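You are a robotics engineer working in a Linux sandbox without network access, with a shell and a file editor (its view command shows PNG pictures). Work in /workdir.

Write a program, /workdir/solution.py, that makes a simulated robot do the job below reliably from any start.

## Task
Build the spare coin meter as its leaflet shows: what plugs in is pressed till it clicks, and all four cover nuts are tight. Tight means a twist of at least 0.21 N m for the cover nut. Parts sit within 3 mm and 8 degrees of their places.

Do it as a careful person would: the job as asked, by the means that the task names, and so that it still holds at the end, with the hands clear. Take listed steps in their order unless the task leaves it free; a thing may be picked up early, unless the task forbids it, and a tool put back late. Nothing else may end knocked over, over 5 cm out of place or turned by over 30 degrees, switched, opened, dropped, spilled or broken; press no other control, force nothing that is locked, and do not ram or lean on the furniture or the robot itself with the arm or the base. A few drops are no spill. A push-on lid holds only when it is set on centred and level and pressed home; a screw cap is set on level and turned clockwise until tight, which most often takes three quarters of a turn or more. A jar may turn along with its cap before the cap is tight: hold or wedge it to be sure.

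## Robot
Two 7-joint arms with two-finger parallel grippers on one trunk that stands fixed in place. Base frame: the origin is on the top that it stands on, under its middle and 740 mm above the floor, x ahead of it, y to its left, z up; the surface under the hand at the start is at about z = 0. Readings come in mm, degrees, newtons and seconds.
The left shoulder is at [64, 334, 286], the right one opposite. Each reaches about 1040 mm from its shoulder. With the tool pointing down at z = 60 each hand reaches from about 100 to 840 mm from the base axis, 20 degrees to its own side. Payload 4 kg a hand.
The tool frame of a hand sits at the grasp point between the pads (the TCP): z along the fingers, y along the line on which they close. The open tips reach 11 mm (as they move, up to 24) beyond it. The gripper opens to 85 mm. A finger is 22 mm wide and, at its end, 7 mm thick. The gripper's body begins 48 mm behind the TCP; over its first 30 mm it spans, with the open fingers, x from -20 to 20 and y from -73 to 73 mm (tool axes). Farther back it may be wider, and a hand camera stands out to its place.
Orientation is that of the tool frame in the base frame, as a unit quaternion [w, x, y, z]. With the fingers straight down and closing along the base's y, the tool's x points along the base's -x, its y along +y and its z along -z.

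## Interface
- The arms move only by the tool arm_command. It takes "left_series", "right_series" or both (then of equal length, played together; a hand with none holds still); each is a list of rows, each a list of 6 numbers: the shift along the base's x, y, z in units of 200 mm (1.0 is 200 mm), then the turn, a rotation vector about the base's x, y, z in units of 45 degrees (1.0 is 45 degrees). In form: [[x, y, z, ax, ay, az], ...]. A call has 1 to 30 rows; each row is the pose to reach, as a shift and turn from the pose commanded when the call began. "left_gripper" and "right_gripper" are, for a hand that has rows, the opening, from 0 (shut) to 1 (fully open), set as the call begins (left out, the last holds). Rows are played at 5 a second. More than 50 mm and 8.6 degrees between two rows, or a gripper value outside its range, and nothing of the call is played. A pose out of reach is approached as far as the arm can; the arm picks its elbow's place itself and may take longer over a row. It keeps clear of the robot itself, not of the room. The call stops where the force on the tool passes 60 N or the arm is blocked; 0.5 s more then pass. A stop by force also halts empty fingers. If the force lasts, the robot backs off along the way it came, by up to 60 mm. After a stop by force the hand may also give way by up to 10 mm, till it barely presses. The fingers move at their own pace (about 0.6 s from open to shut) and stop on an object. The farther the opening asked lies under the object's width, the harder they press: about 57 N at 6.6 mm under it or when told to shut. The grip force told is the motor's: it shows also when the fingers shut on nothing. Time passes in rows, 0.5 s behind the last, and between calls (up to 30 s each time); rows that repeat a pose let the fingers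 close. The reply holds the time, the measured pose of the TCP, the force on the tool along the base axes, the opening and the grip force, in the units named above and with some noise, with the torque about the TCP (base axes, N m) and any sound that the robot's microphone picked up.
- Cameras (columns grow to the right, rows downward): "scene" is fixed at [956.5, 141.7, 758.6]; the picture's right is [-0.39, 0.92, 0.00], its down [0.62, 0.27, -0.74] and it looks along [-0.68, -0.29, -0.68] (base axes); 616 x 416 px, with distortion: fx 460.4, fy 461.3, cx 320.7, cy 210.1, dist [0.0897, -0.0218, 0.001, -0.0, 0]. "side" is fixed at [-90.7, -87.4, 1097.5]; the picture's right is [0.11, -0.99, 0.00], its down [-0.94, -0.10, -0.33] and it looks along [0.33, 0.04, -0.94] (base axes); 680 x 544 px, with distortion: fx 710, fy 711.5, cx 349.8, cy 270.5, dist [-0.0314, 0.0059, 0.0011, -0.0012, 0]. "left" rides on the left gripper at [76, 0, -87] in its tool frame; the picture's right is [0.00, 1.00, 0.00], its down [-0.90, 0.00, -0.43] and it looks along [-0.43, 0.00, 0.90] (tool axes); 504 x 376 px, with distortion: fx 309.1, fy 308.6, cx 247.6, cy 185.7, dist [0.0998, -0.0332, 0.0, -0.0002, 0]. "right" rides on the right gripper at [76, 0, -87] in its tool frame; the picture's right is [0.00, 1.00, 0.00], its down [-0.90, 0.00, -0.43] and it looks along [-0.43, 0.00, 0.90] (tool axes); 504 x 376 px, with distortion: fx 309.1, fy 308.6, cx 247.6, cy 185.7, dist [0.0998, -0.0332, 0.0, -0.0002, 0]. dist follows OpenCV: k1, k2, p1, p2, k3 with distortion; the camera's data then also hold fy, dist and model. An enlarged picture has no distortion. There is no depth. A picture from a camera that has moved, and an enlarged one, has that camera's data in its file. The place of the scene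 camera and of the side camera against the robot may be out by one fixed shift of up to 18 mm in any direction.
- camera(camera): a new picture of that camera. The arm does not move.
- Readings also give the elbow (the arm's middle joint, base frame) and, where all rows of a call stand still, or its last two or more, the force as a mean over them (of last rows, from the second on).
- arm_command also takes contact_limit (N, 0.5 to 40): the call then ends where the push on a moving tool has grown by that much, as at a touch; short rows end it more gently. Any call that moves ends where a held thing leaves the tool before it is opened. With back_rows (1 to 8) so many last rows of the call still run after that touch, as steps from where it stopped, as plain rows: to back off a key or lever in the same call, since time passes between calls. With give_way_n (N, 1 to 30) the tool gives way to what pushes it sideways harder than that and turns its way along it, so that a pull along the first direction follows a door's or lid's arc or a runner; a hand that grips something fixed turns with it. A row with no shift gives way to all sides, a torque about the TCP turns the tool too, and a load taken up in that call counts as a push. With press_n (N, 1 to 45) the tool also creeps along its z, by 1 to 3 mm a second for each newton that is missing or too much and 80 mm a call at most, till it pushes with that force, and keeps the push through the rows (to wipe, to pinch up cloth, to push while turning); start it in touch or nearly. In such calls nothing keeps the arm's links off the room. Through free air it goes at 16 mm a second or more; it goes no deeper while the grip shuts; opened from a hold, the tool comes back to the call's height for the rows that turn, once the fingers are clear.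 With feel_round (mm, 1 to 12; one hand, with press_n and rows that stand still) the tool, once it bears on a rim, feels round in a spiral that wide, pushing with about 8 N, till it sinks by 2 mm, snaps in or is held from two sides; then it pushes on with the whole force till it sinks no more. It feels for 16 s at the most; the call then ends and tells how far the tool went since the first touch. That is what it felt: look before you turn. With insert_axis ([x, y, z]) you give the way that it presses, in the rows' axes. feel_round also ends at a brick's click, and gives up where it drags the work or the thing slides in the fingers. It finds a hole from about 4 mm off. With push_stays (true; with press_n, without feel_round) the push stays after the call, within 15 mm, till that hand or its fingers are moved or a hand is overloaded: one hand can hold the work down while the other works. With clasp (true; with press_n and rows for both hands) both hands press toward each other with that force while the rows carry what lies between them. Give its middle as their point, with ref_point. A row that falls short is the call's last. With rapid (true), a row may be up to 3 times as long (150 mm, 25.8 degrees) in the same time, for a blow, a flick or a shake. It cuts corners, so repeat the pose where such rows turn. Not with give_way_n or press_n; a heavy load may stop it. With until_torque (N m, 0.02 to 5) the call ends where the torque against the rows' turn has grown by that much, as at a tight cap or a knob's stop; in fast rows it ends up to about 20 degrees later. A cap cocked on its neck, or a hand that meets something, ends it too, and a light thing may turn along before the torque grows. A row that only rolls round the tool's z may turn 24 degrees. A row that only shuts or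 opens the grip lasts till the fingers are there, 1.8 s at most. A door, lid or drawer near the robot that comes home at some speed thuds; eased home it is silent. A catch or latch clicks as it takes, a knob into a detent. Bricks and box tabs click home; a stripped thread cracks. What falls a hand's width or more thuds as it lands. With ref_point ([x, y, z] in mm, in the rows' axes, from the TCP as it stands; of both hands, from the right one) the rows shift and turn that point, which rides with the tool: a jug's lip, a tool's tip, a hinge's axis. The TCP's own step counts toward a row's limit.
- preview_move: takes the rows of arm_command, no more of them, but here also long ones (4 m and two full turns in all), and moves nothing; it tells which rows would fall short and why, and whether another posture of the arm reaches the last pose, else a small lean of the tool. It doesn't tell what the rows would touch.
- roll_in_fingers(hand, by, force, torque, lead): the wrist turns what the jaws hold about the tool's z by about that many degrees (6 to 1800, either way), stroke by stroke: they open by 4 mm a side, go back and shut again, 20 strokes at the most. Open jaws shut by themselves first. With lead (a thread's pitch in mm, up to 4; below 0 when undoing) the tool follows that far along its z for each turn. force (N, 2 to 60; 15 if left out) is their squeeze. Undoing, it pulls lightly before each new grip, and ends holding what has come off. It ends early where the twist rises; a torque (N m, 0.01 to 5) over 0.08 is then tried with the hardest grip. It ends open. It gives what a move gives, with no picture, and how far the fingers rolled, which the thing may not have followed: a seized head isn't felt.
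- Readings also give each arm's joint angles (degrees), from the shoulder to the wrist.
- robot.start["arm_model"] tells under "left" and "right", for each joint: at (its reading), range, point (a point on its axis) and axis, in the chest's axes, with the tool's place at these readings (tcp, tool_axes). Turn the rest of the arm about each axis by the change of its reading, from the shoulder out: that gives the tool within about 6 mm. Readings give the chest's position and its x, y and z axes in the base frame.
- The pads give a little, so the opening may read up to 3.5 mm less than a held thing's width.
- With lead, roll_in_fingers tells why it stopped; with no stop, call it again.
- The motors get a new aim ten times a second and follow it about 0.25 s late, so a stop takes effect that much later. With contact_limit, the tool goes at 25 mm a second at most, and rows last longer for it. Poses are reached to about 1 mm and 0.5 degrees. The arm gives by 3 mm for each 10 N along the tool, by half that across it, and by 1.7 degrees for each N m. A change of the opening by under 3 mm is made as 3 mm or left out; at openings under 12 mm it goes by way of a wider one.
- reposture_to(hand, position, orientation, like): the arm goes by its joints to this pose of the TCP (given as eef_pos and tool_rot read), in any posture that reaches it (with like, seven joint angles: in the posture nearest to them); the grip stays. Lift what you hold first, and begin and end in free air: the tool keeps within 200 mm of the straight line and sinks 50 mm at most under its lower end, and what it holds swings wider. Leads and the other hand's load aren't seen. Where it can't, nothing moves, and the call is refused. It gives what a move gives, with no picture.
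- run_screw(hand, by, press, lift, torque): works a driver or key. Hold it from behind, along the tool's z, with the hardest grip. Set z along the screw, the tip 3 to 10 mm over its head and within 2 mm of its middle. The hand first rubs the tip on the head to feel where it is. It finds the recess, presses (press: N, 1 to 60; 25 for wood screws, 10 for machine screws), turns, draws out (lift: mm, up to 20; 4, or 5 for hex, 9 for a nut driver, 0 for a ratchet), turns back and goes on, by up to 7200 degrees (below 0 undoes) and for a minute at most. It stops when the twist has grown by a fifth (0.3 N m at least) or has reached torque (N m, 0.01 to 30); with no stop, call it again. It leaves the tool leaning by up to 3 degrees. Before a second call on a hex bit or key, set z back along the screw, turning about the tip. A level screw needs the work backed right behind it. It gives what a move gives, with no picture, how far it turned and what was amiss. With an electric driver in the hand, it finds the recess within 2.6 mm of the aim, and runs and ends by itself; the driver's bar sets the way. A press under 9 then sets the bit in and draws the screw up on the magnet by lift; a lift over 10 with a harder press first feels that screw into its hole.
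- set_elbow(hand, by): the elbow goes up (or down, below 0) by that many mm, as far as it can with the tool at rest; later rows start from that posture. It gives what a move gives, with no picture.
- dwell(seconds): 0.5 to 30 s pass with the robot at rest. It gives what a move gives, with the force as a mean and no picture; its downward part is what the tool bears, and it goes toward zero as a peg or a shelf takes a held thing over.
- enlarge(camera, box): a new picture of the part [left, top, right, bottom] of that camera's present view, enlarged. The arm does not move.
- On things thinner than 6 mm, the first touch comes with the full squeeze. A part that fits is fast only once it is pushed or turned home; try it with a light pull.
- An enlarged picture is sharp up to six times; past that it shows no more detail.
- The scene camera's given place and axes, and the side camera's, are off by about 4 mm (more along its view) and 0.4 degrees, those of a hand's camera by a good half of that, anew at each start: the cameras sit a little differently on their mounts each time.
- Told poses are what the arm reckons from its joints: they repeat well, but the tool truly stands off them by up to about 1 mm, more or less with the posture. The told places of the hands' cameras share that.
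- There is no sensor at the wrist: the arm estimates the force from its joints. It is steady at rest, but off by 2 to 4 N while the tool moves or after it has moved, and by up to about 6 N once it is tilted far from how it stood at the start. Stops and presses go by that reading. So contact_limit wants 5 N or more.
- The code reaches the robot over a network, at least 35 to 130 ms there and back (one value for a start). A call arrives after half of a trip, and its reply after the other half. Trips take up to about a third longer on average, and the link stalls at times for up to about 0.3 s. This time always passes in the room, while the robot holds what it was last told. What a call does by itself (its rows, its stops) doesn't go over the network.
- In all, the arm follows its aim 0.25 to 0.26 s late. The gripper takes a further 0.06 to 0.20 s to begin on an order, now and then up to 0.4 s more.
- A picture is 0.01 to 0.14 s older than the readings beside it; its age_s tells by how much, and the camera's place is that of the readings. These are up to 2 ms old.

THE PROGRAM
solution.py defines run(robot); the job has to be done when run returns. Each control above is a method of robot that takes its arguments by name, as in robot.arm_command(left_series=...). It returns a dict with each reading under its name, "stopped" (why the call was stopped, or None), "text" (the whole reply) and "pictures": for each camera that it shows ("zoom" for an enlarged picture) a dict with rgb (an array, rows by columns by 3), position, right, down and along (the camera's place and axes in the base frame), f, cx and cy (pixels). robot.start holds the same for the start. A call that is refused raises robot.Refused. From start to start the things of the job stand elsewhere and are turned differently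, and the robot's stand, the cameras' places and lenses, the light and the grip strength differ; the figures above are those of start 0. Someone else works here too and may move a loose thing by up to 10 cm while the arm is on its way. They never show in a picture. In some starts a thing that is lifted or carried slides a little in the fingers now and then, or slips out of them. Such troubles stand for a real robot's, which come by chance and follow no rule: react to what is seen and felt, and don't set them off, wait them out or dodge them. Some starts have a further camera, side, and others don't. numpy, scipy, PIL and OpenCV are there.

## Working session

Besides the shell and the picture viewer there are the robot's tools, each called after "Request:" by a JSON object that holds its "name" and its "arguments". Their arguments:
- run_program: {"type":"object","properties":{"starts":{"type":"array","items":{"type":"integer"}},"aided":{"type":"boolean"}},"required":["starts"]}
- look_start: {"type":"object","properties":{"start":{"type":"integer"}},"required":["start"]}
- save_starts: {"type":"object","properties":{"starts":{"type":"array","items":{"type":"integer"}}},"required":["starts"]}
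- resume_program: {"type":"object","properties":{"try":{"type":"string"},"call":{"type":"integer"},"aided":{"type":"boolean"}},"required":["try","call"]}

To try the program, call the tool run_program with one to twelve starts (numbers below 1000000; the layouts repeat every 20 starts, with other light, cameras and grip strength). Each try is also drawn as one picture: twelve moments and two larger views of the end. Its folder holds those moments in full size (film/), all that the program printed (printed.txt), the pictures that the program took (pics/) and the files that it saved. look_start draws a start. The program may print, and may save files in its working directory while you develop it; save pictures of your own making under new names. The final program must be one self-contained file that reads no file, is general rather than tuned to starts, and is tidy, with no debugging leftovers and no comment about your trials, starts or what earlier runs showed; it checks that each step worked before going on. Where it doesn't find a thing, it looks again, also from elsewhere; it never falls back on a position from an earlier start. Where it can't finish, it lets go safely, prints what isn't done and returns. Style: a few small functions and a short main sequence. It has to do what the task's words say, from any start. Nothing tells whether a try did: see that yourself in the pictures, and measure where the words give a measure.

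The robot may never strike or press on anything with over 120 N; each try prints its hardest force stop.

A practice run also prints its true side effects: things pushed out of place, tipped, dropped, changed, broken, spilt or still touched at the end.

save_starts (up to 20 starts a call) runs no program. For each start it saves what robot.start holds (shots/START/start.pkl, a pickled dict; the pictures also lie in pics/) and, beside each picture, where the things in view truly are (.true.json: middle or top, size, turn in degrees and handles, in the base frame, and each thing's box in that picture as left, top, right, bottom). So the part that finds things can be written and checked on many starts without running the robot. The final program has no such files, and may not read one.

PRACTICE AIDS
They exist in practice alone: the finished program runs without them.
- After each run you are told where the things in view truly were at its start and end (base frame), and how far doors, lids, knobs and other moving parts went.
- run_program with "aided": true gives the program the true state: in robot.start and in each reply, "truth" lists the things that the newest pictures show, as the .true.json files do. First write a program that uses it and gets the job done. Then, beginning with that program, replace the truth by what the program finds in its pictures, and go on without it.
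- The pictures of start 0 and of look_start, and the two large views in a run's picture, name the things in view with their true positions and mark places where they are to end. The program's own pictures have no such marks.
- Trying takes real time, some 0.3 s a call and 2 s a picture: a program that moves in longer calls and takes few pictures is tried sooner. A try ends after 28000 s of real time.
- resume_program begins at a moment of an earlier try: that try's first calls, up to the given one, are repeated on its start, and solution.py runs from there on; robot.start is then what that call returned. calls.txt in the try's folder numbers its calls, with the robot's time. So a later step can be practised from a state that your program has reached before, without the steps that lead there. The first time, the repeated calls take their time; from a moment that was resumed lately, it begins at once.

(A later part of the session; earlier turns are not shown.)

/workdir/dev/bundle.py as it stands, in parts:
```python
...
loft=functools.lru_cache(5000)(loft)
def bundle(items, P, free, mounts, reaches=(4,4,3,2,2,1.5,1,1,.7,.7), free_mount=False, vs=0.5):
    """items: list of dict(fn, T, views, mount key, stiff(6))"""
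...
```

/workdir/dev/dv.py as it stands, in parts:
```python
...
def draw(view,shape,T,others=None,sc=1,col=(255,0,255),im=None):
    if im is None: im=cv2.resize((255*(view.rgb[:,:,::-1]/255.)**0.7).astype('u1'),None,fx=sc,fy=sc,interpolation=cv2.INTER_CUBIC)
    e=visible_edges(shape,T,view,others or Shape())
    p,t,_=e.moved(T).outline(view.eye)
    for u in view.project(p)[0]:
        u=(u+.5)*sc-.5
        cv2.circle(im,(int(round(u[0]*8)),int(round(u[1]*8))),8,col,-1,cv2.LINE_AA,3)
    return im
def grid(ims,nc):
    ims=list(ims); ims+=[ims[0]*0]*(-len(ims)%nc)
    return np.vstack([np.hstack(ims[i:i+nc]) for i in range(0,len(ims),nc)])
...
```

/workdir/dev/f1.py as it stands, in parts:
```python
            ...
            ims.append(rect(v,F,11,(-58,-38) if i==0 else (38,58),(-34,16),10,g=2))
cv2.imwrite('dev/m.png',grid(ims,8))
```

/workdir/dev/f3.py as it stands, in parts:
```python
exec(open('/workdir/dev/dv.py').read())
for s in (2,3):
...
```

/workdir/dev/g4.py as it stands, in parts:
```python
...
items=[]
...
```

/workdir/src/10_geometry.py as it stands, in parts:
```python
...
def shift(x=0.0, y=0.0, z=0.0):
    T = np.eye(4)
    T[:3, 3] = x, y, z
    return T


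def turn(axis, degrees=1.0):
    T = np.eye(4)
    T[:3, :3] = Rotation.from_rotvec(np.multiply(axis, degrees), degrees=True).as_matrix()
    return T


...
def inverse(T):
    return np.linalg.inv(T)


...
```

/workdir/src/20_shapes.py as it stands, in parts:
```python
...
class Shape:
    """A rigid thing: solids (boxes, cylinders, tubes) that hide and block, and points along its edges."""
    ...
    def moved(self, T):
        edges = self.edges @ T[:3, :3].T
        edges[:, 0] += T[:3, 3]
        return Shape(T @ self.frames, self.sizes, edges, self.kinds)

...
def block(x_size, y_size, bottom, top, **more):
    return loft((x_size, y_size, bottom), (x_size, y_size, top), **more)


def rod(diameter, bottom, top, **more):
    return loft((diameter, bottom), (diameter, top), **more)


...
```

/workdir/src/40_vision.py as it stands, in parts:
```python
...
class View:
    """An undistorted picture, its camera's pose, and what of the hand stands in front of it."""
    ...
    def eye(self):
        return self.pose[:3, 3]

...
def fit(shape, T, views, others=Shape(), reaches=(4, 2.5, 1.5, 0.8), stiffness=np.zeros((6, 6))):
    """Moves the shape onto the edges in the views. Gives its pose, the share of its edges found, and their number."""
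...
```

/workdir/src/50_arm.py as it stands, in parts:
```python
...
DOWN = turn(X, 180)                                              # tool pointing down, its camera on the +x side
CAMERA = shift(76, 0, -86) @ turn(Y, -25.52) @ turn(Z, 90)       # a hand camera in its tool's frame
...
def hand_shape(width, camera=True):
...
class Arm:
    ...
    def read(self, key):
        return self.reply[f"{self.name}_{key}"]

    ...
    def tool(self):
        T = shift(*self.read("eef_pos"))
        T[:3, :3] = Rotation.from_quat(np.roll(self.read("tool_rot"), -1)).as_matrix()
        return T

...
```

Request:
{"name": "run_program", "arguments": {"starts": [1,3], "aided": true}}

```text
start 1: the program ran to its end; ended at 56 s after 44 calls; force stops 0; side effects: none; picture: runs/011_start1/film.png
truly, at the start (base frame, mm): spare meter case middle [315.0, 107.0, 34.0], turned -92.0 degrees; circuit board middle [399.0, -126.0, 43.0], turned -90.0 degrees; coin chute middle [417.0, -260.0, 28.0], turned -94.0 degrees; token box middle [300.0, -106.0, 29.0], turned -90.0 degrees; meter cover middle [353.0, 360.0, 32.0], turned -90.0 degrees; relay middle [235.0, -73.0, 24.0], turned -90.0 degrees; timer module middle [235.0, -143.0, 24.0], turned -90.0 degrees; display module middle [161.0, -277.0, 20.0], turned -136.0 degrees; meter fuse middle [345.0, -262.0, 18.0], turned -46.0 degrees; coin sensor middle [300.0, -212.0, 23.0], turned -90.0 degrees; cover nut middle [208.0, 384.0, 16.0], turned -103.0 degrees; cover nut middle [39.0, 411.0, 7.0], turned 64.0 degrees; cover nut middle [212.0, 320.0, 16.0], turned 177.0 degrees; cover nut middle [193.0, 270.0, 16.0], turned -90.0 degrees; start button cap middle [115.0, -110.0, 8.0], turned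 69.0 degrees; coin mouthpiece middle [173.0, -167.0, 18.0], turned 83.0 degrees
truly, at the end (base frame, mm): spare meter case middle [315.0, 107.0, 34.0], turned -92.0 degrees; circuit board middle [366.0, 105.0, 40.0], turned -92.0 degrees; coin chute middle [417.0, -260.0, 28.0], turned -94.0 degrees; token box middle [300.0, -106.0, 29.0], turned -90.0 degrees; meter cover middle [353.0, 360.0, 32.0], turned -90.0 degrees; relay middle [236.0, -73.0, 24.0], turned -90.0 degrees; timer module middle [235.0, -143.0, 24.0], turned -90.0 degrees; display module middle [161.0, -277.0, 20.0], turned -136.0 degrees; meter fuse middle [346.0, -261.0, 18.0], turned 43.0 degrees; coin sensor middle [300.0, -212.0, 23.0], turned -90.0 degrees; cover nut middle [208.0, 384.0, 16.0], turned -103.0 degrees; cover nut middle [39.0, 411.0, 7.0], turned 64.0 degrees; cover nut middle [212.0, 320.0, 16.0], turned 177.0 degrees; cover nut middle [193.0, 270.0, 16.0], turned -90.0 degrees; start button cap middle [115.0, -110.0, 8.0], turned 69.0 degrees; coin mouthpiece middle [173.0, -167.0, 18.0], turned 83.0 degrees
04 -0.31  0.19]
     err [ 0.22 -0.09 -0.58] [-0.07  0.26  0.31]
     err [0.12 0.41 0.42] [ 0.04 -0.31 -0.15]
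     err [0.02 0.31 0.32] [-0.08  0.26 -0.15]
down | 31.9 [ 384.6 -124.8   43.2] F [-1.7, 4.5, 3.2] M [-0.56, -0.19, 0.05] w 50.4 0.0 stop: stopped in row 1 (right hand): the force on the tool changed by as much as was asked; the commanded pose now lies on the row's line, as far along as the tool got {'stopped in row 1 (right hand)': "the force on the tool changed by as much as was asked; the commanded pose now lies on the row's line, as far along as the tool got"}
     ["stopped in row 1 (right hand): the force on the tool changed by as much as was asked; the commanded pose now lies on the row's line, as far along as the tool got"]
shut | 33.9 [ 384.8 -126.    44.2] F [-0.4, 0.4, 10.1] M [-0.5, -0.47, -0.04] w 30.0 47.5 stop: None {}
     []
lift | 35.9 [ 384.7 -125.9  143.2] F [0.3, 0.7, 0.0] M [-0.2, -0.11, 0.01] w 30.0 47.7 stop: None {}
     []
held [-1.09  1.1  -0.69] [2.69 0.72 0.56] 0.3584683348122623
     err [ 0.85 -0.19 -0.45] [ 0.   -0.07  0.14]
     err [ 0.85 -0.19 -0.35] [ 0.   -0.07  0.14]
     err [ 0.75 -0.49  0.75] [0.   0.05 0.15]
     err [ 0.75 -0.29  0.45] [-0.23  0.05  0.26]
touch | 44.1 [351.7 106.2  43.5] F [2.4, 0.9, 0.0] M [-0.09, 0.12, 0.08] w 30.0 47.6 stop: stopped in row 6 (right hand): the force on the tool changed by as much as was asked; the commanded pose now lies on the row's line, as far along as the tool got {'stopped in row 6 (right hand)': "the force on the tool changed by as much as was asked; the commanded pose now lies on the row's line, as far along as the tool got"}
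     ["stopped in row 6 (right hand): the force on the tool changed by as much as was asked; the commanded pose now lies on the row's line, as far along as the tool got"]
     off [ 0.95 -0.09  7.05]
press | 46.8 [351.9 106.6  41.4] F [-0.6, -4.3, 23.4] M [-1.1, 0.57, 0.11] w 30.0 48.0 stop: None {}
     []
     off [1.15 0.31 4.95]
open | 49.2 [351.8 106.6  41.3] F [0.9, 2.0, 2.2] M [-0.21, 0.11, 0.03] w 50.0 0.2 stop: None {}
     []
short right None 11 1 [ 56. 519. 141.   0.  -1.  58.] [43.9, 39.4, -19.7, 86.9, 14.7, 54.0, -69.6]
board [365.22 106.13  14.18] [ -0.18  -0.01 -91.42] moved [-0.59 -0.86  1.46] 0.55 3123
     single [-0.46  0.26 -0.87] [ 0.18  0.07 -0.05] 0.57
     single [-0.2  -0.45 -0.74] [-0.14  0.17 -0.  ] 0.64
     single [ 0.61 -0.14 -1.44] [-0.26 -0.27 -0.06] 0.63
board in case [ 0.87 51.43 15.45] [ 0.02 -0.07 -0.  ]

start 3: the program ran to its end; ended at 56 s after 44 calls; force stops 0; side effects: none; picture: runs/011_start3/film.png
truly, at the start (base frame, mm): spare meter case middle [382.0, 146.0, 34.0], turned -93.0 degrees; circuit board middle [461.0, -78.0, 43.0], turned -90.0 degrees; coin chute middle [553.0, -205.0, 12.0], turned -53.0 degrees; token box middle [362.0, -58.0, 29.0], turned -90.0 degrees; meter cover middle [403.0, 410.0, 32.0], turned -90.0 degrees; relay middle [297.0, -25.0, 24.0], turned -90.0 degrees; timer module middle [297.0, -95.0, 24.0], turned -90.0 degrees; display module middle [299.0, -155.0, 20.0], turned -86.0 degrees; meter fuse middle [365.0, -220.0, 23.0], turned -90.0 degrees; coin sensor middle [468.0, -192.0, 17.0], turned 24.0 degrees; cover nut middle [110.0, 402.0, 7.0], turned 14.0 degrees; cover nut middle [285.0, 558.0, 7.0], turned 123.0 degrees; cover nut middle [232.0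, 390.0, 16.0], turned -172.0 degrees; cover nut middle [201.0, 331.0, 11.0], turned 39.0 degrees; start button cap middle [182.0, -136.0, 8.0], turned 47.0 degrees; coin mouthpiece middle [214.0, -228.0, 18.0], turned 99.0 degrees
truly, at the end (base frame, mm): spare meter case middle [382.0, 146.0, 34.0], turned -93.0 degrees; circuit board middle [434.0, 143.0, 40.0], turned -93.0 degrees; coin chute middle [553.0, -205.0, 12.0], turned -53.0 degrees; token box middle [362.0, -58.0, 29.0], turned -90.0 degrees; meter cover middle [403.0, 410.0, 32.0], turned -90.0 degrees; relay middle [297.0, -25.0, 24.0], turned -90.0 degrees; timer module middle [297.0, -95.0, 24.0], turned -90.0 degrees; display module middle [299.0, -155.0, 20.0], turned -86.0 degrees; meter fuse middle [365.0, -220.0, 23.0], turned -90.0 degrees; coin sensor middle [468.0, -192.0, 17.0], turned 24.0 degrees; cover nut middle [110.0, 402.0, 7.0], turned 14.0 degrees; cover nut middle [285.0, 558.0, 7.0], turned 123.0 degrees; cover nut middle [232.0, 390.0, 16.0], turned -172.0 degrees; cover nut middle [201.0, 331.0, 11.0], turned 39.0 degrees; start button cap middle [182.0, -136.0, 8.0], turned 47.0 degrees; coin mouthpiece middle [214.0, -228.0, 18.0], turned 99.0 degrees
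90.04] moved [-1.22  0.79 -0.42] 0.64 3368
     single [-0.05  0.3  -0.33] [-0.01  0.1  -0.03] 0.66
     single [-0.11  0.02 -0.39] [ 0.04  0.05 -0.03] 0.69
     single [ 0.05 -0.42 -0.54] [-0.15 -0.13  0.03] 0.7
case [381.13 146.02  -1.41] [ -0.26  -0.12 -92.74] moved [-0.87  0.02 -1.91] 0.63 3993
     single [ 0.05  0.29 -0.18] [ 0.27 -0.15 -0.01] 0.65
     single [-0.27 -0.14 -0.39] [-0.09  0.24 -0.06] 0.63
     single [-0.07 -0.12  0.41] [0.16 0.19 0.03] 0.67
     err [0.8 0.6 0.2] [0.36 0.05 0.04]
     err [-0.2  0.1  0.1] [ 0.01 -0.3   0.04]
     err [-0.1  0.2 -0. ] [-0.33  0.05  0.04]
     err [ 0.3 -0.6 -0. ] [0.13 0.05 0.04]
down | 31.7 [445.7 -76.5  42.7] F [0.0, 1.6, 7.4] M [-0.38, -0.03, 0.03] w 50.4 0.7 stop: None {}
     []
shut | 33.7 [446.6 -77.   42.8] F [0.1, 1.2, 2.5] M [-0.3, -0.21, 0.2] w 30.0 51.6 stop: None {}
     []
lift | 35.7 [445.5 -76.6 139.9] F [-0.3, 1.4, -3.8] M [-0.12, -0.14, -0.08] w 30.0 51.4 stop: None {}
     []
held [-1.28  0.75 -0.23] [2.42 1.32 0.58] 0.32681372185950425
     err [ 0.57 -0.97  0.03] [ 0.26 -0.08 -0.  ]
     err [ 0.27 -0.47  0.63] [ 0.02 -0.2   0.22]
     err [ 0.37 -0.37  0.43] [-0.21 -0.19  0.1 ]
     err [ 0.57 -0.47  0.33] [-0.2   0.04 -0.01]
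touch | 44.0 [418.5 143.5  42.7] F [3.2, -0.3, -0.1] M [-0.39, -0.1, 0.3] w 30.0 51.4 stop: stopped in row 5 (right hand): the force on the tool changed by as much as was asked; the commanded pose now lies on the row's line, as far along as the tool got {'stopped in row 5 (right hand)': "the force on the tool changed by as much as was asked; the commanded pose now lies on the row's line, as far along as the tool got"}
     ["stopped in row 5 (right hand): the force on the tool changed by as much as was asked; the commanded pose now lies on the row's line, as far along as the tool got"]
     off [ 0.67 -0.17  6.93]
press | 46.7 [418.7 143.7  40.3] F [-3.1, -10.8, 21.7] M [-0.37, -0.34, 0.34] w 30.0 51.4 stop: None {}
     []
     off [0.87 0.03 4.53]
open | 48.9 [418.5 143.9  40.4] F [-0.5, 0.5, -0.8] M [-0.05, -0.22, -0.02] w 49.9 0.0 stop: None {}
     []
short right None 16 2 [ 53. 590. 140.  -0.  -1.  56.] [50.8, 46.0, -3.5, 71.4, 2.2, 60.1, -58.1]
board [432.9  142.87  13.96] [ -0.15  -0.16 -92.78] moved [-0.19 -0.72  1.44] 0.57 3153
     single [-0.41  0.41 -1.04] [ 0.22  0.21 -0.09] 0.6
     single [-0.26 -0.28 -0.59] [-0.    0.14 -0.01] 0.64
     single [ 0.38 -0.11 -0.78] [-0.2  -0.24 -0.02] 0.61
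board in case [ 0.74 51.85 15.44] [ 0.09  0.05 -0.03]
```

```bash
cd /workdir && head -14 runs/011_start1/printed.txt | cut -c1-200; head -4 runs/011_start3/printed.txt; cat > dev/showlog.py <<'E'
exec(open('/workdir/dev/dv.py').read())
d=pickle.load(open(sys.argv[1]+'/log.pkl','rb'))
ims=[]
for i,(k,p) in enumerate(d):
    if any(k.startswith(a) for a in sys.argv[3:]) or str(i) in sys.argv[3:]:
        im=p['rgb'][:,:,::-1].copy(); cv2.putText(im,f'{i} {k}',(4,14),0,.5,(255,0,255)); ims.append(im)
cv2.imwrite('dev/m.png',grid(ims,int(sys.argv[2])))
E
python3 dev/showlog.py runs/011_start3 3 held over touch case 13
```

```text
mount right [-2.4  -0.79 -2.38] 0.832221916878454
board [ 398.6  -124.85   16.94] [ -0.1    0.21 -89.85] moved [-0.4   1.15 -0.56] 0.64 3347
     single [-0.09  0.16 -0.02] [-0.05 -0.03  0.01] 0.65
     single [-0.07 -0.3  -0.32] [ 0.1  -0.   -0.07] 0.71
     single [ 0.18 -0.12 -0.74] [-0.18 -0.14  0.  ] 0.69
case [313.79 108.27  -1.16] [ -0.14   0.07 -91.42] moved [-1.21  1.27 -1.66] 0.59 3957
     single [-0.54 -0.11 -0.03] [ 0.02 -0.18  0.03] 0.65
     single [ 0.17 -0.22 -0.5 ] [-0.18  0.18 -0.04] 0.66
     single [ 0.12  0.41 -0.21] [-0.14 -0.02  0.04] 0.64
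     err [0.12 0.51 0.32] [ 0.04 -0.31  0.19]
     err [ 0.22 -0.09 -0.58] [-0.07  0.26  0.31]
     err [0.12 0.41 0.42] [ 0.04 -0.31 -0.15]
     err [0.02 0.31 0.32] [-0.08  0.26 -0.15]
down | 31.9 [ 384.6 -124.8   43.2] F [-1.7, 4.5, 3.2] M [-0.56, -0.19, 0.05] w 50.4 0.0 stop: stopped in row 1 (right hand): the force on the tool changed by as much as was asked; the commanded pose n
mount right [ 1.79 -1.36  8.15] 0.8385997439653005
board [459.78 -77.21  17.08] [ -0.06   0.04 -90.04] moved [-1.22  0.79 -0.42] 0.64 3368
     single [-0.05  0.3  -0.33] [-0.01  0.1  -0.03] 0.66
     single [-0.11  0.02 -0.39] [ 0.04  0.05 -0.03] 0.69
```

View /workdir/dev/m.png

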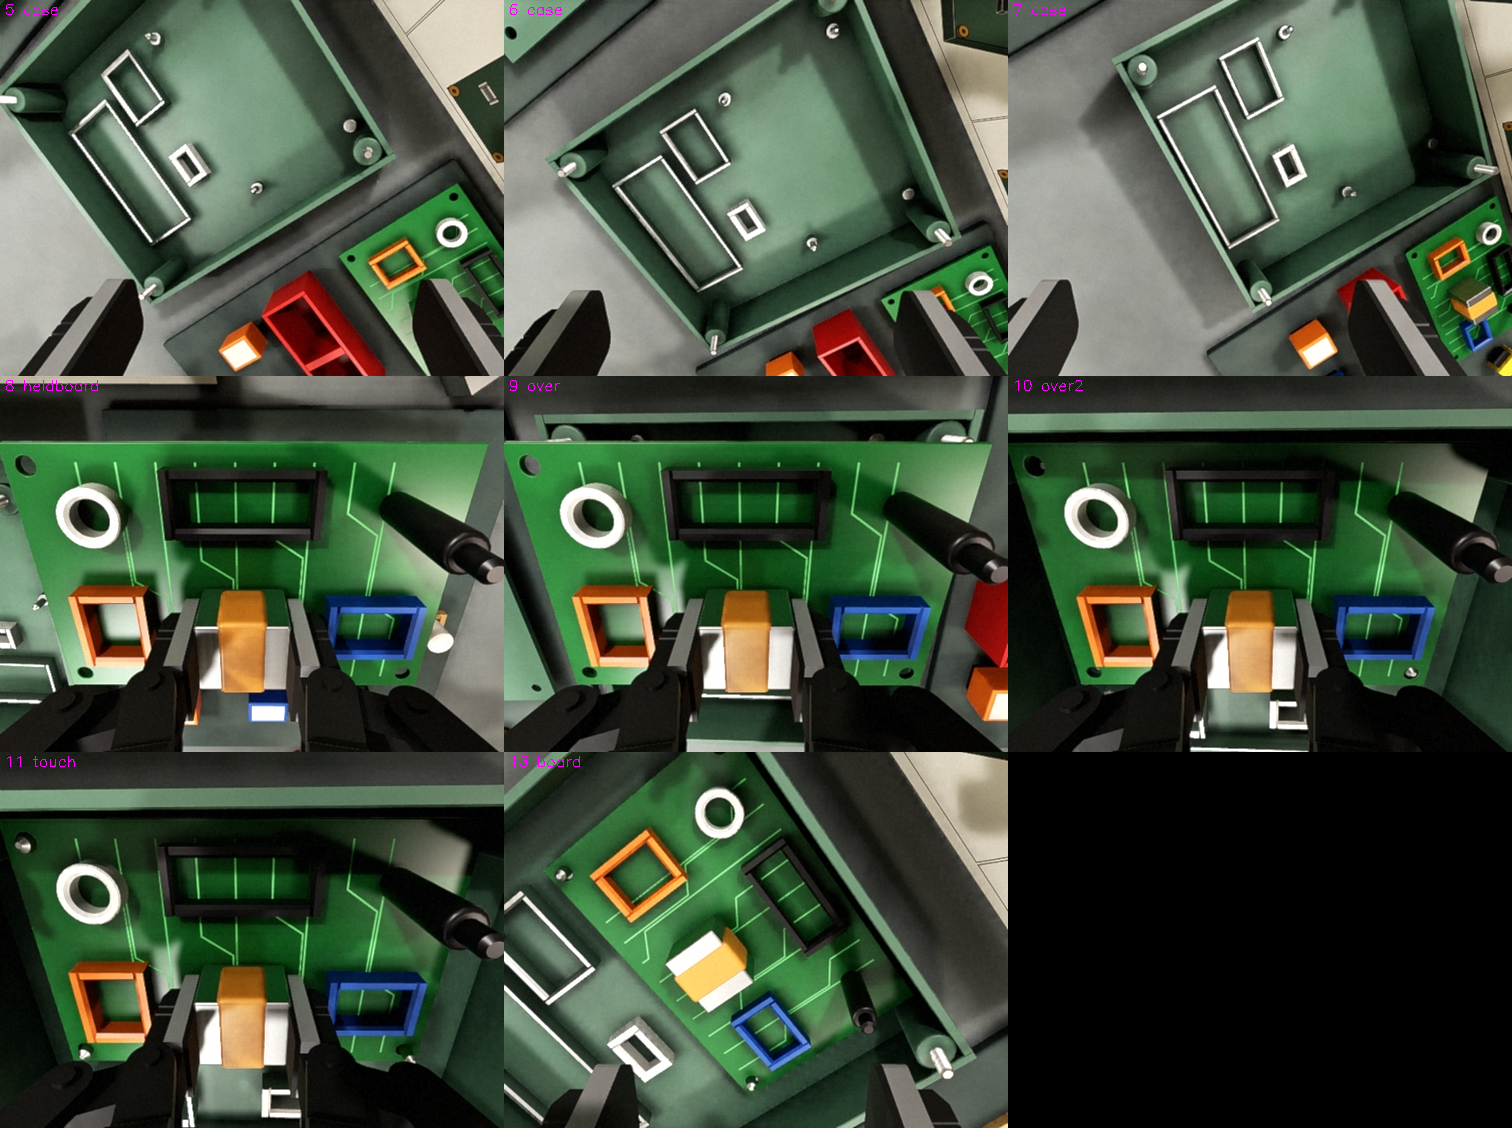

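```bash
cd /workdir && cat > dev/h1m.py <<'E'
exec(open('/workdir/dev/bundle.py').read())
def sock(a,b,w,c,z0,z1,**k):
    i,j=a-2*w,b-2*w
    return loft((a,b,z0),(a,b,z1),(i+2*c,j+2*c,z1),(i,j,z1-c),(i,j,z0),**k)
P=dict(h=50,w=4,fl=5,px=87,py=97,pd=18,ph=50,sd=6,sh0=66.5,ox=68,oy0=9,oy1=95,od=9,oh=14,nd=4.5,nh=22,
 cx=-50,cy=-28,ca=47.5,cb=31.5,cw=3.4,cc=1.5,ch=17,sx=22,sy=-28,sa=29,sb=19,sw=4.2,sc=1.5,sh=15,ty=-77.7,ta=117.5,tb=47.5,tw=3.4,tc=1.5,th=15,
 bt=1.6,hx=68,hy=43,hd=6,rx=-48,ry=-16,ra=26.2,rb=32.2,rw=3.9,rc=1.6,rh=9.6,tx=48,tyy=-16,taa=34.2,tbb=24.2,dy=32,da=50.2,db=22.2,fx=-48,fy=28,fd=20,fi=12.3,fc=1.2,
 xy=-14,xa=30,xb=26,xh=25.4,ya=15,yb=29,yh=26,mx=50,my=30,md=10.4,mh=40,m2=5.5,m2h=51,
 ct=3,kx=87,ky=97,kd=6.7,wy=84,wa=47,wb=17,bx=50,by=82,bd=14,lx=-50,ly=-28,la=37.7,lb=14,ga=59,gb=13,gy=4,gh=22)
def case(p):
    s=loft((200,220,0),(200,220,p.h),(200-2*p.w,220-2*p.w,p.h),(200-2*p.w,220-2*p.w,p.fl),step=5)
    for a,b in itertools.product((-1,1),repeat=2):
        s+=rod(p.pd,p.fl,p.ph,x=a*p.px,y=b*p.py,step=3)+rod(p.sd,p.ph,p.sh0,x=a*p.px,y=b*p.py,step=3)
        y=p.oy0 if b<0 else p.oy1
        s+=rod(p.od,p.fl,p.oh,x=a*p.ox,y=y)
        if (a,b)!=(1,1): s+=rod(p.nd,p.oh,p.nh,x=a*p.ox,y=y)
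    return s+sock(p.ca,p.cb,p.cw,p.cc,p.fl,p.ch,x=p.cx,y=p.cy,step=3)+sock(p.sa,p.sb,p.sw,p.sc,p.fl,p.sh,x=p.sx,y=p.sy,step=3)+sock(p.ta,p.tb,p.tw,p.tc,p.fl,p.th,y=p.ty,step=3)
def board(p):
    s=block(150,100,0,p.bt,step=3)
    for a,b in ((-1,-1),(1,-1),(-1,1)): s+=loft((p.hd,p.bt),x=a*p.hx,y=b*p.hy)
    s+=sock(p.ra,p.rb,p.rw,p.rc,p.bt,p.rh,x=p.rx,y=p.ry)+sock(p.taa,p.tbb,p.rw,p.rc,p.bt,p.rh,x=p.tx,y=p.tyy)+sock(p.da,p.db,p.rw,p.rc,p.bt,p.rh,y=p.dy)
    s+=loft((p.fd,p.bt),(p.fd,p.rh),(p.fi+2*p.fc,p.rh),(p.fi,p.rh-p.fc),(p.fi,p.bt),x=p.fx,y=p.fy)
    s+=block(p.xa,p.xb,p.bt,p.xh,y=p.xy)+block(p.ya,p.yb,p.bt,p.yh,y=p.xy,fillet=1.5)
    return s+rod(p.md,p.bt,p.mh,x=p.mx,y=p.my)+rod(p.m2,p.mh,p.m2h,x=p.mx,y=p.my)
def cover(p):
    s=block(200,220,0,p.ct,step=5)
    for a,b in itertools.product((-1,1),repeat=2): s+=loft((p.kd,p.ct),x=a*p.kx,y=b*p.ky)
    return s+loft((p.wa,p.wb,p.ct),y=p.wy)+loft((p.bd,p.ct),x=p.bx,y=p.by)+loft((p.la,p.lb,p.ct),x=p.lx,y=p.ly)+block(p.ga,p.gb,p.ct,p.gh,y=p.gy,fillet=1.5)
E
python3 - <<'E'
import pickle
for s in (2,3):
    d=pickle.load(open(f'runs/009_start{s}/geo.pkl','rb'))
    print({k:len(v) for k,v in d.items()})
for i,(k,p) in enumerate(pickle.load(open('runs/011_start3/log.pkl','rb'))): print(i,k,p['f'],end='; ')
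E
cat dev/g4.py
```

```text
{'truth': 16, 'caseright': 5, 'boardright': 4, 'coin chuteright': 4, 'token boxright': 4, 'relayright': 3, 'timer moduleright': 4, 'meter fuseright': 4, 'coin sensorright': 3, 'start button capright': 3, 'coin mouthpieceright': 3, 'caseleft': 5, 'coverleft': 5, 'nutleft': 3}
{'truth': 16, 'caseright': 5, 'boardright': 4, 'coin chuteright': 4, 'token boxright': 4, 'relayright': 4, 'timer moduleright': 4, 'display moduleright': 3, 'meter fuseright': 4, 'coin sensorright': 4, 'start button capright': 3, 'coin mouthpieceright': 1, 'caseleft': 5, 'coverleft': 5, 'nutleft': 4}
0 finger 746.1; 1 finger 746.1; 2 board 538.1; 3 board 563.1; 4 board 540.9; 5 case 365.6; 6 case 384.8; 7 case 366.8; 8 heldboard 318.4; 9 over 318.4; 10 over2 318.4; 11 touch 318.4; 12 board 538.1; 13 board 560.5; 14 board 540.9; exec(open('/workdir/dev/g2m.py').read())
P,mounts=pickle.load(open('dev/g3.pkl','rb'))
P.update(h=50,w=4,fl=4,px=87,py=97,pd=17,ph=50,sd=6,ox=68,oy0=9,oy1=95,oh=14,nd=5,nh=24,cx=-50,cy=-28,ca=47.5,cb=31.5,cw=3,ch=14,sx=22,sy=-28,sa=29,sb=19,sw=4.5,sh=12,ty=-79,ta=117.5,tb=47.5,tw=3,th=14)
items=[]
for s in (2,3):
    for fn,key,name,z,h in ((case,'caseright','spare meter case',0,'r'),(case,'caseleft','spare meter case',0,'l'),(board,'boardright','circuit board',17,'r'),(cover,'coverleft','meter cover',21,'l')):
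        t=TR(s,name); items.append(dict(fn=fn,T=shift(*t['centre'][:2],z)@turn(Z,t['yaw']+(.4 if s==3 and z==0 else 0)),views=V(s,key),m=f'{s}{h}',stiff=[1e4,1e4,0,0,0,300]))
P=bundle(items,P,[],mounts,free_mount=True,reaches=(2,2,2,1.5,1.5,1))
P=bundle(items,P,P,mounts,free_mount=True,reaches=(1.5,1.5,1,1,1,.7,.7))
pickle.dump((P,mounts),open('dev/g4.pkl','wb'))
cv2.imwrite('dev/m.png',grid([draw(items[i]['views'][j],items[i]['shape'],items[i]['T'],sc=1.8) for i,j in ((4,1),(5,2))],2))
for fs in (0.99,0.995,1,1.005,1.01):
    its=[dict(it,views=[View(dict(p,f=p['f']*fs),np.eye(4),Shape()) for p in O[3][k]],stiff=[1e4,1e4,0,0,0,0]) for it,k in ((items[4],'caseright'),(items[6],'boardright'))]
    m={'3r':mounts['3r']@shift(z=-300*(fs-1))}
    print(fs); bundle(its,P,[],m,free_mount=True,reaches=(2,1.5,1,1,.7,.7))
```

```bash
cd /workdir && cat > dev/h1.py <<'E'
exec(open('/workdir/dev/h1m.py').read())
mounts=pickle.load(open('dev/g4.pkl','rb'))[1]
mounts['1r']=shift(-2.4,-.79,-2.38)
items=[]
LG={s:pickle.load(open(f'runs/011_start{s}/log.pkl','rb')) for s in (1,3)}
def LV(s,idx): 
    out=[]
    for i in idx:
        p=LG[s][i][1]; v=View(p,np.eye(4),Shape()); v.blind=hand_shape(round(p['width']),False).moved(p['tool']); out.append(v)
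    return out
for s in (2,3):
    for fn,key,name,z,h in ((case,'caseright','spare meter case',-.5,'r'),(case,'caseleft','spare meter case',-.5,'l'),(board,'boardright','circuit board',17,'r'),(cover,'coverleft','meter cover',21,'l')):
        t=TR(s,name); items.append(dict(fn=fn,T=shift(*t['centre'][:2],z)@shift(-.7,.5)@turn(Z,t['yaw']+(.4 if s==3 and z<1 else 0)),views=V(s,key),m=f'{s}{h}',stiff=[1e4,1e4,0,0,0,0]))
items.append(dict(fn=board,T=shift(398.6,-124.85,17)@turn(Z,-89.85),views=LV(1,(2,3,4)),m='1r',stiff=[1e4,1e4,0,0,0,0]))
items.append(dict(fn=case,T=shift(313.8,108.3,-1)@turn(Z,-91.42),views=LV(1,(5,6,7)),m='1r',stiff=[1e4,1e4,0,0,0,0]))
for s in (1,3):
    v=LV(s,(8,)); tool=v[0].told@inverse(CAMERA); v[0].pose=v[0].told@mounts[f'{s}r']
    G=shift(0,-14,27.5)@turn(Z,90)@DOWN
    T,sh,n=fit(board(NS(**P)),tool@inverse(G),v,reaches=(3,2,1.5,1,.7)); print(sh,(inverse(T)@tool)[:3,3])
    items.append(dict(fn=board,T=T,views=v,m=f'{s}r',stiff=0))
P=bundle(items,P,[],mounts,free_mount=True,reaches=(2,1.5,1.5,1))
P=bundle(items,P,P,mounts,free_mount=True,reaches=(1,1,.7,.7,.5,.5,.4,.4))
pickle.dump((P,mounts,[it['T'] for it in items]),open('dev/h1.pkl','wb'))
cv2.imwrite('dev/m.png',grid([draw(items[i]['views'][j],items[i]['shape'],items[i]['T'],sc=1.8) for i,j in ((4,1),(5,2),(11,0),(6,1))],2))
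E
time python3 dev/h1.py
```

```text
0.6281180207736042 [  0.27 -14.46  27.49]
0.5866318709648547 [  0.06 -14.93  26.26]

case [334.9   51.18   0.03] [ -0.01   0.01 -89.9 ] 0.53
case [334.8   51.05  -0.83] [ -0.     0.01 -89.83] 0.48
board [ 460.97 -177.14   18.04] [  0.    -0.   -89.95] 0.66
cover [402.7  311.01  21.2 ] [ -0.     0.   -89.85] 0.84
case [380.8  145.92  -0.35] [ -0.01   0.01 -92.64] 0.55
case [382.01 145.94  -0.83] [ -0.01   0.01 -92.55] 0.58
board [459.36 -77.43  17.86] [ -0.   -0.  -89.9] 0.7
cover [402.36 410.38  20.7 ] [ -0.     0.   -89.79] 0.86
board [ 398.9  -125.14   17.7 ] [  0.    -0.   -90.09] 0.69
case [314.12 108.3   -0.04] [ -0.     0.   -91.62] 0.58
board [ 398.39 -124.71  116.63] [ -0.18   0.17 -89.57] 0.69
board [459.26 -75.91 114.67] [ -0.39   0.21 -89.89] 0.69
1r [-2.57  0.01 -3.32] [0.13 0.07 0.26]
2l [ 1.1   0.11 -2.75] [ 0.15 -0.1  -0.29]
2r [-0.54 -0.21 -3.58] [ 0.02  0.23 -0.01]
3l [ 0.63 -0.42 -2.12] [ 0.05  0.01 -0.05]
3r [ 1.71 -0.61  7.22] [ 0.06  0.02 -0.16]
view shifts rms [0.09 0.1  0.1 ]
h=43.93?, w=4.22, fl=-0.01?, px=86.82, py=96.78, pd=18.14, ph=43.50?, sd=4.00, sh0=61.52?, ox=67.85, oy0=9.05, oy1=94.66, od=9.24, oh=7.51?, nd=3.65, nh=16.97?, cx=-49.88, cy=-27.98, ca=48.00, cb=31.85, cw=2.98, cc=0.12, ch=11.71?, sx=21.94, sy=-28.01, sa=29.33, sb=19.33, sw=4.62, sc=0.01, sh=9.56?, ty=-77.61, ta=118.24, tb=47.74, tw=3.08, tc=0.16, th=9.61?, bt=0.39, hx=67.98, hy=42.98, hd=6.18, rx=-47.94, ry=-16.08, ra=26.06, rb=32.02, rw=3.72, rc=1.21, rh=8.49, tx=48.01, tyy=-16.05, taa=34.00, tbb=24.02, dy=31.87, da=49.92, db=21.96, fx=-47.97, fy=27.87, fd=19.84, fi=12.33, fc=1.19, xy=-13.99, xa=29.57, xb=25.55, xh=23.90, ya=15.14, yb=29.12, yh=24.82, mx=50.07, my=29.88, md=10.50, mh=38.76, m2=5.51, m2h=49.63?, ct=0.28, kx=86.86, ky=96.88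, kd=6.98, wy=83.89, wa=47.12, wb=17.21, bx=50.11, by=81.89, bd=14.33, lx=-49.96, ly=-27.85, la=38.00, lb=14.15, ga=58.85, gb=12.86, gy=3.99, gh=18.85
case [335.03  51.24   5.26] [  0.     0.   -89.96] 0.67
case [335.01  51.14   4.52] [ -0.     0.01 -89.84] 0.63
board [ 461.08 -177.13   18.85] [  0.    -0.   -89.96] 0.7
cover [402.7  311.02  23.6 ] [ -0.     0.   -89.86] 0.84
case [380.77 145.86   4.82] [ -0.02   0.   -92.63] 0.69
case [382.23 145.95   4.25] [ -0.02   0.01 -92.57] 0.71
board [459.43 -77.41  18.36] [ -0.01  -0.   -89.88] 0.74
cover [402.35 410.4   22.8 ] [ -0.01   0.   -89.8 ] 0.91
board [ 399.03 -125.78   18.29] [  0.     0.   -90.14] 0.74
case [314.45 107.75   4.94] [ -0.    -0.   -91.71] 0.71
board [ 398.4  -125.62  117.  ] [ -0.07   0.2  -89.64] 0.69
board [459.54 -75.99 114.79] [ -0.4    0.24 -89.88] 0.7
1r [-1.32 -0.32 -2.45] [ 0.05 -0.08  0.27]
2l [ 0.97 -0.49 -2.17] [ 0.07 -0.09 -0.26]
2r [-0.4  -0.79 -2.94] [-0.07  0.2   0.01]
3l [ 0.26 -1.39 -1.19] [-0.09  0.06 -0.01]
3r [ 1.81 -1.42  8.19] [-0.07 -0.01 -0.18]
view shifts rms [0.11 0.11 0.11]
real	0m24.598s
user	0m36.345s
sys	0m0.573s
```

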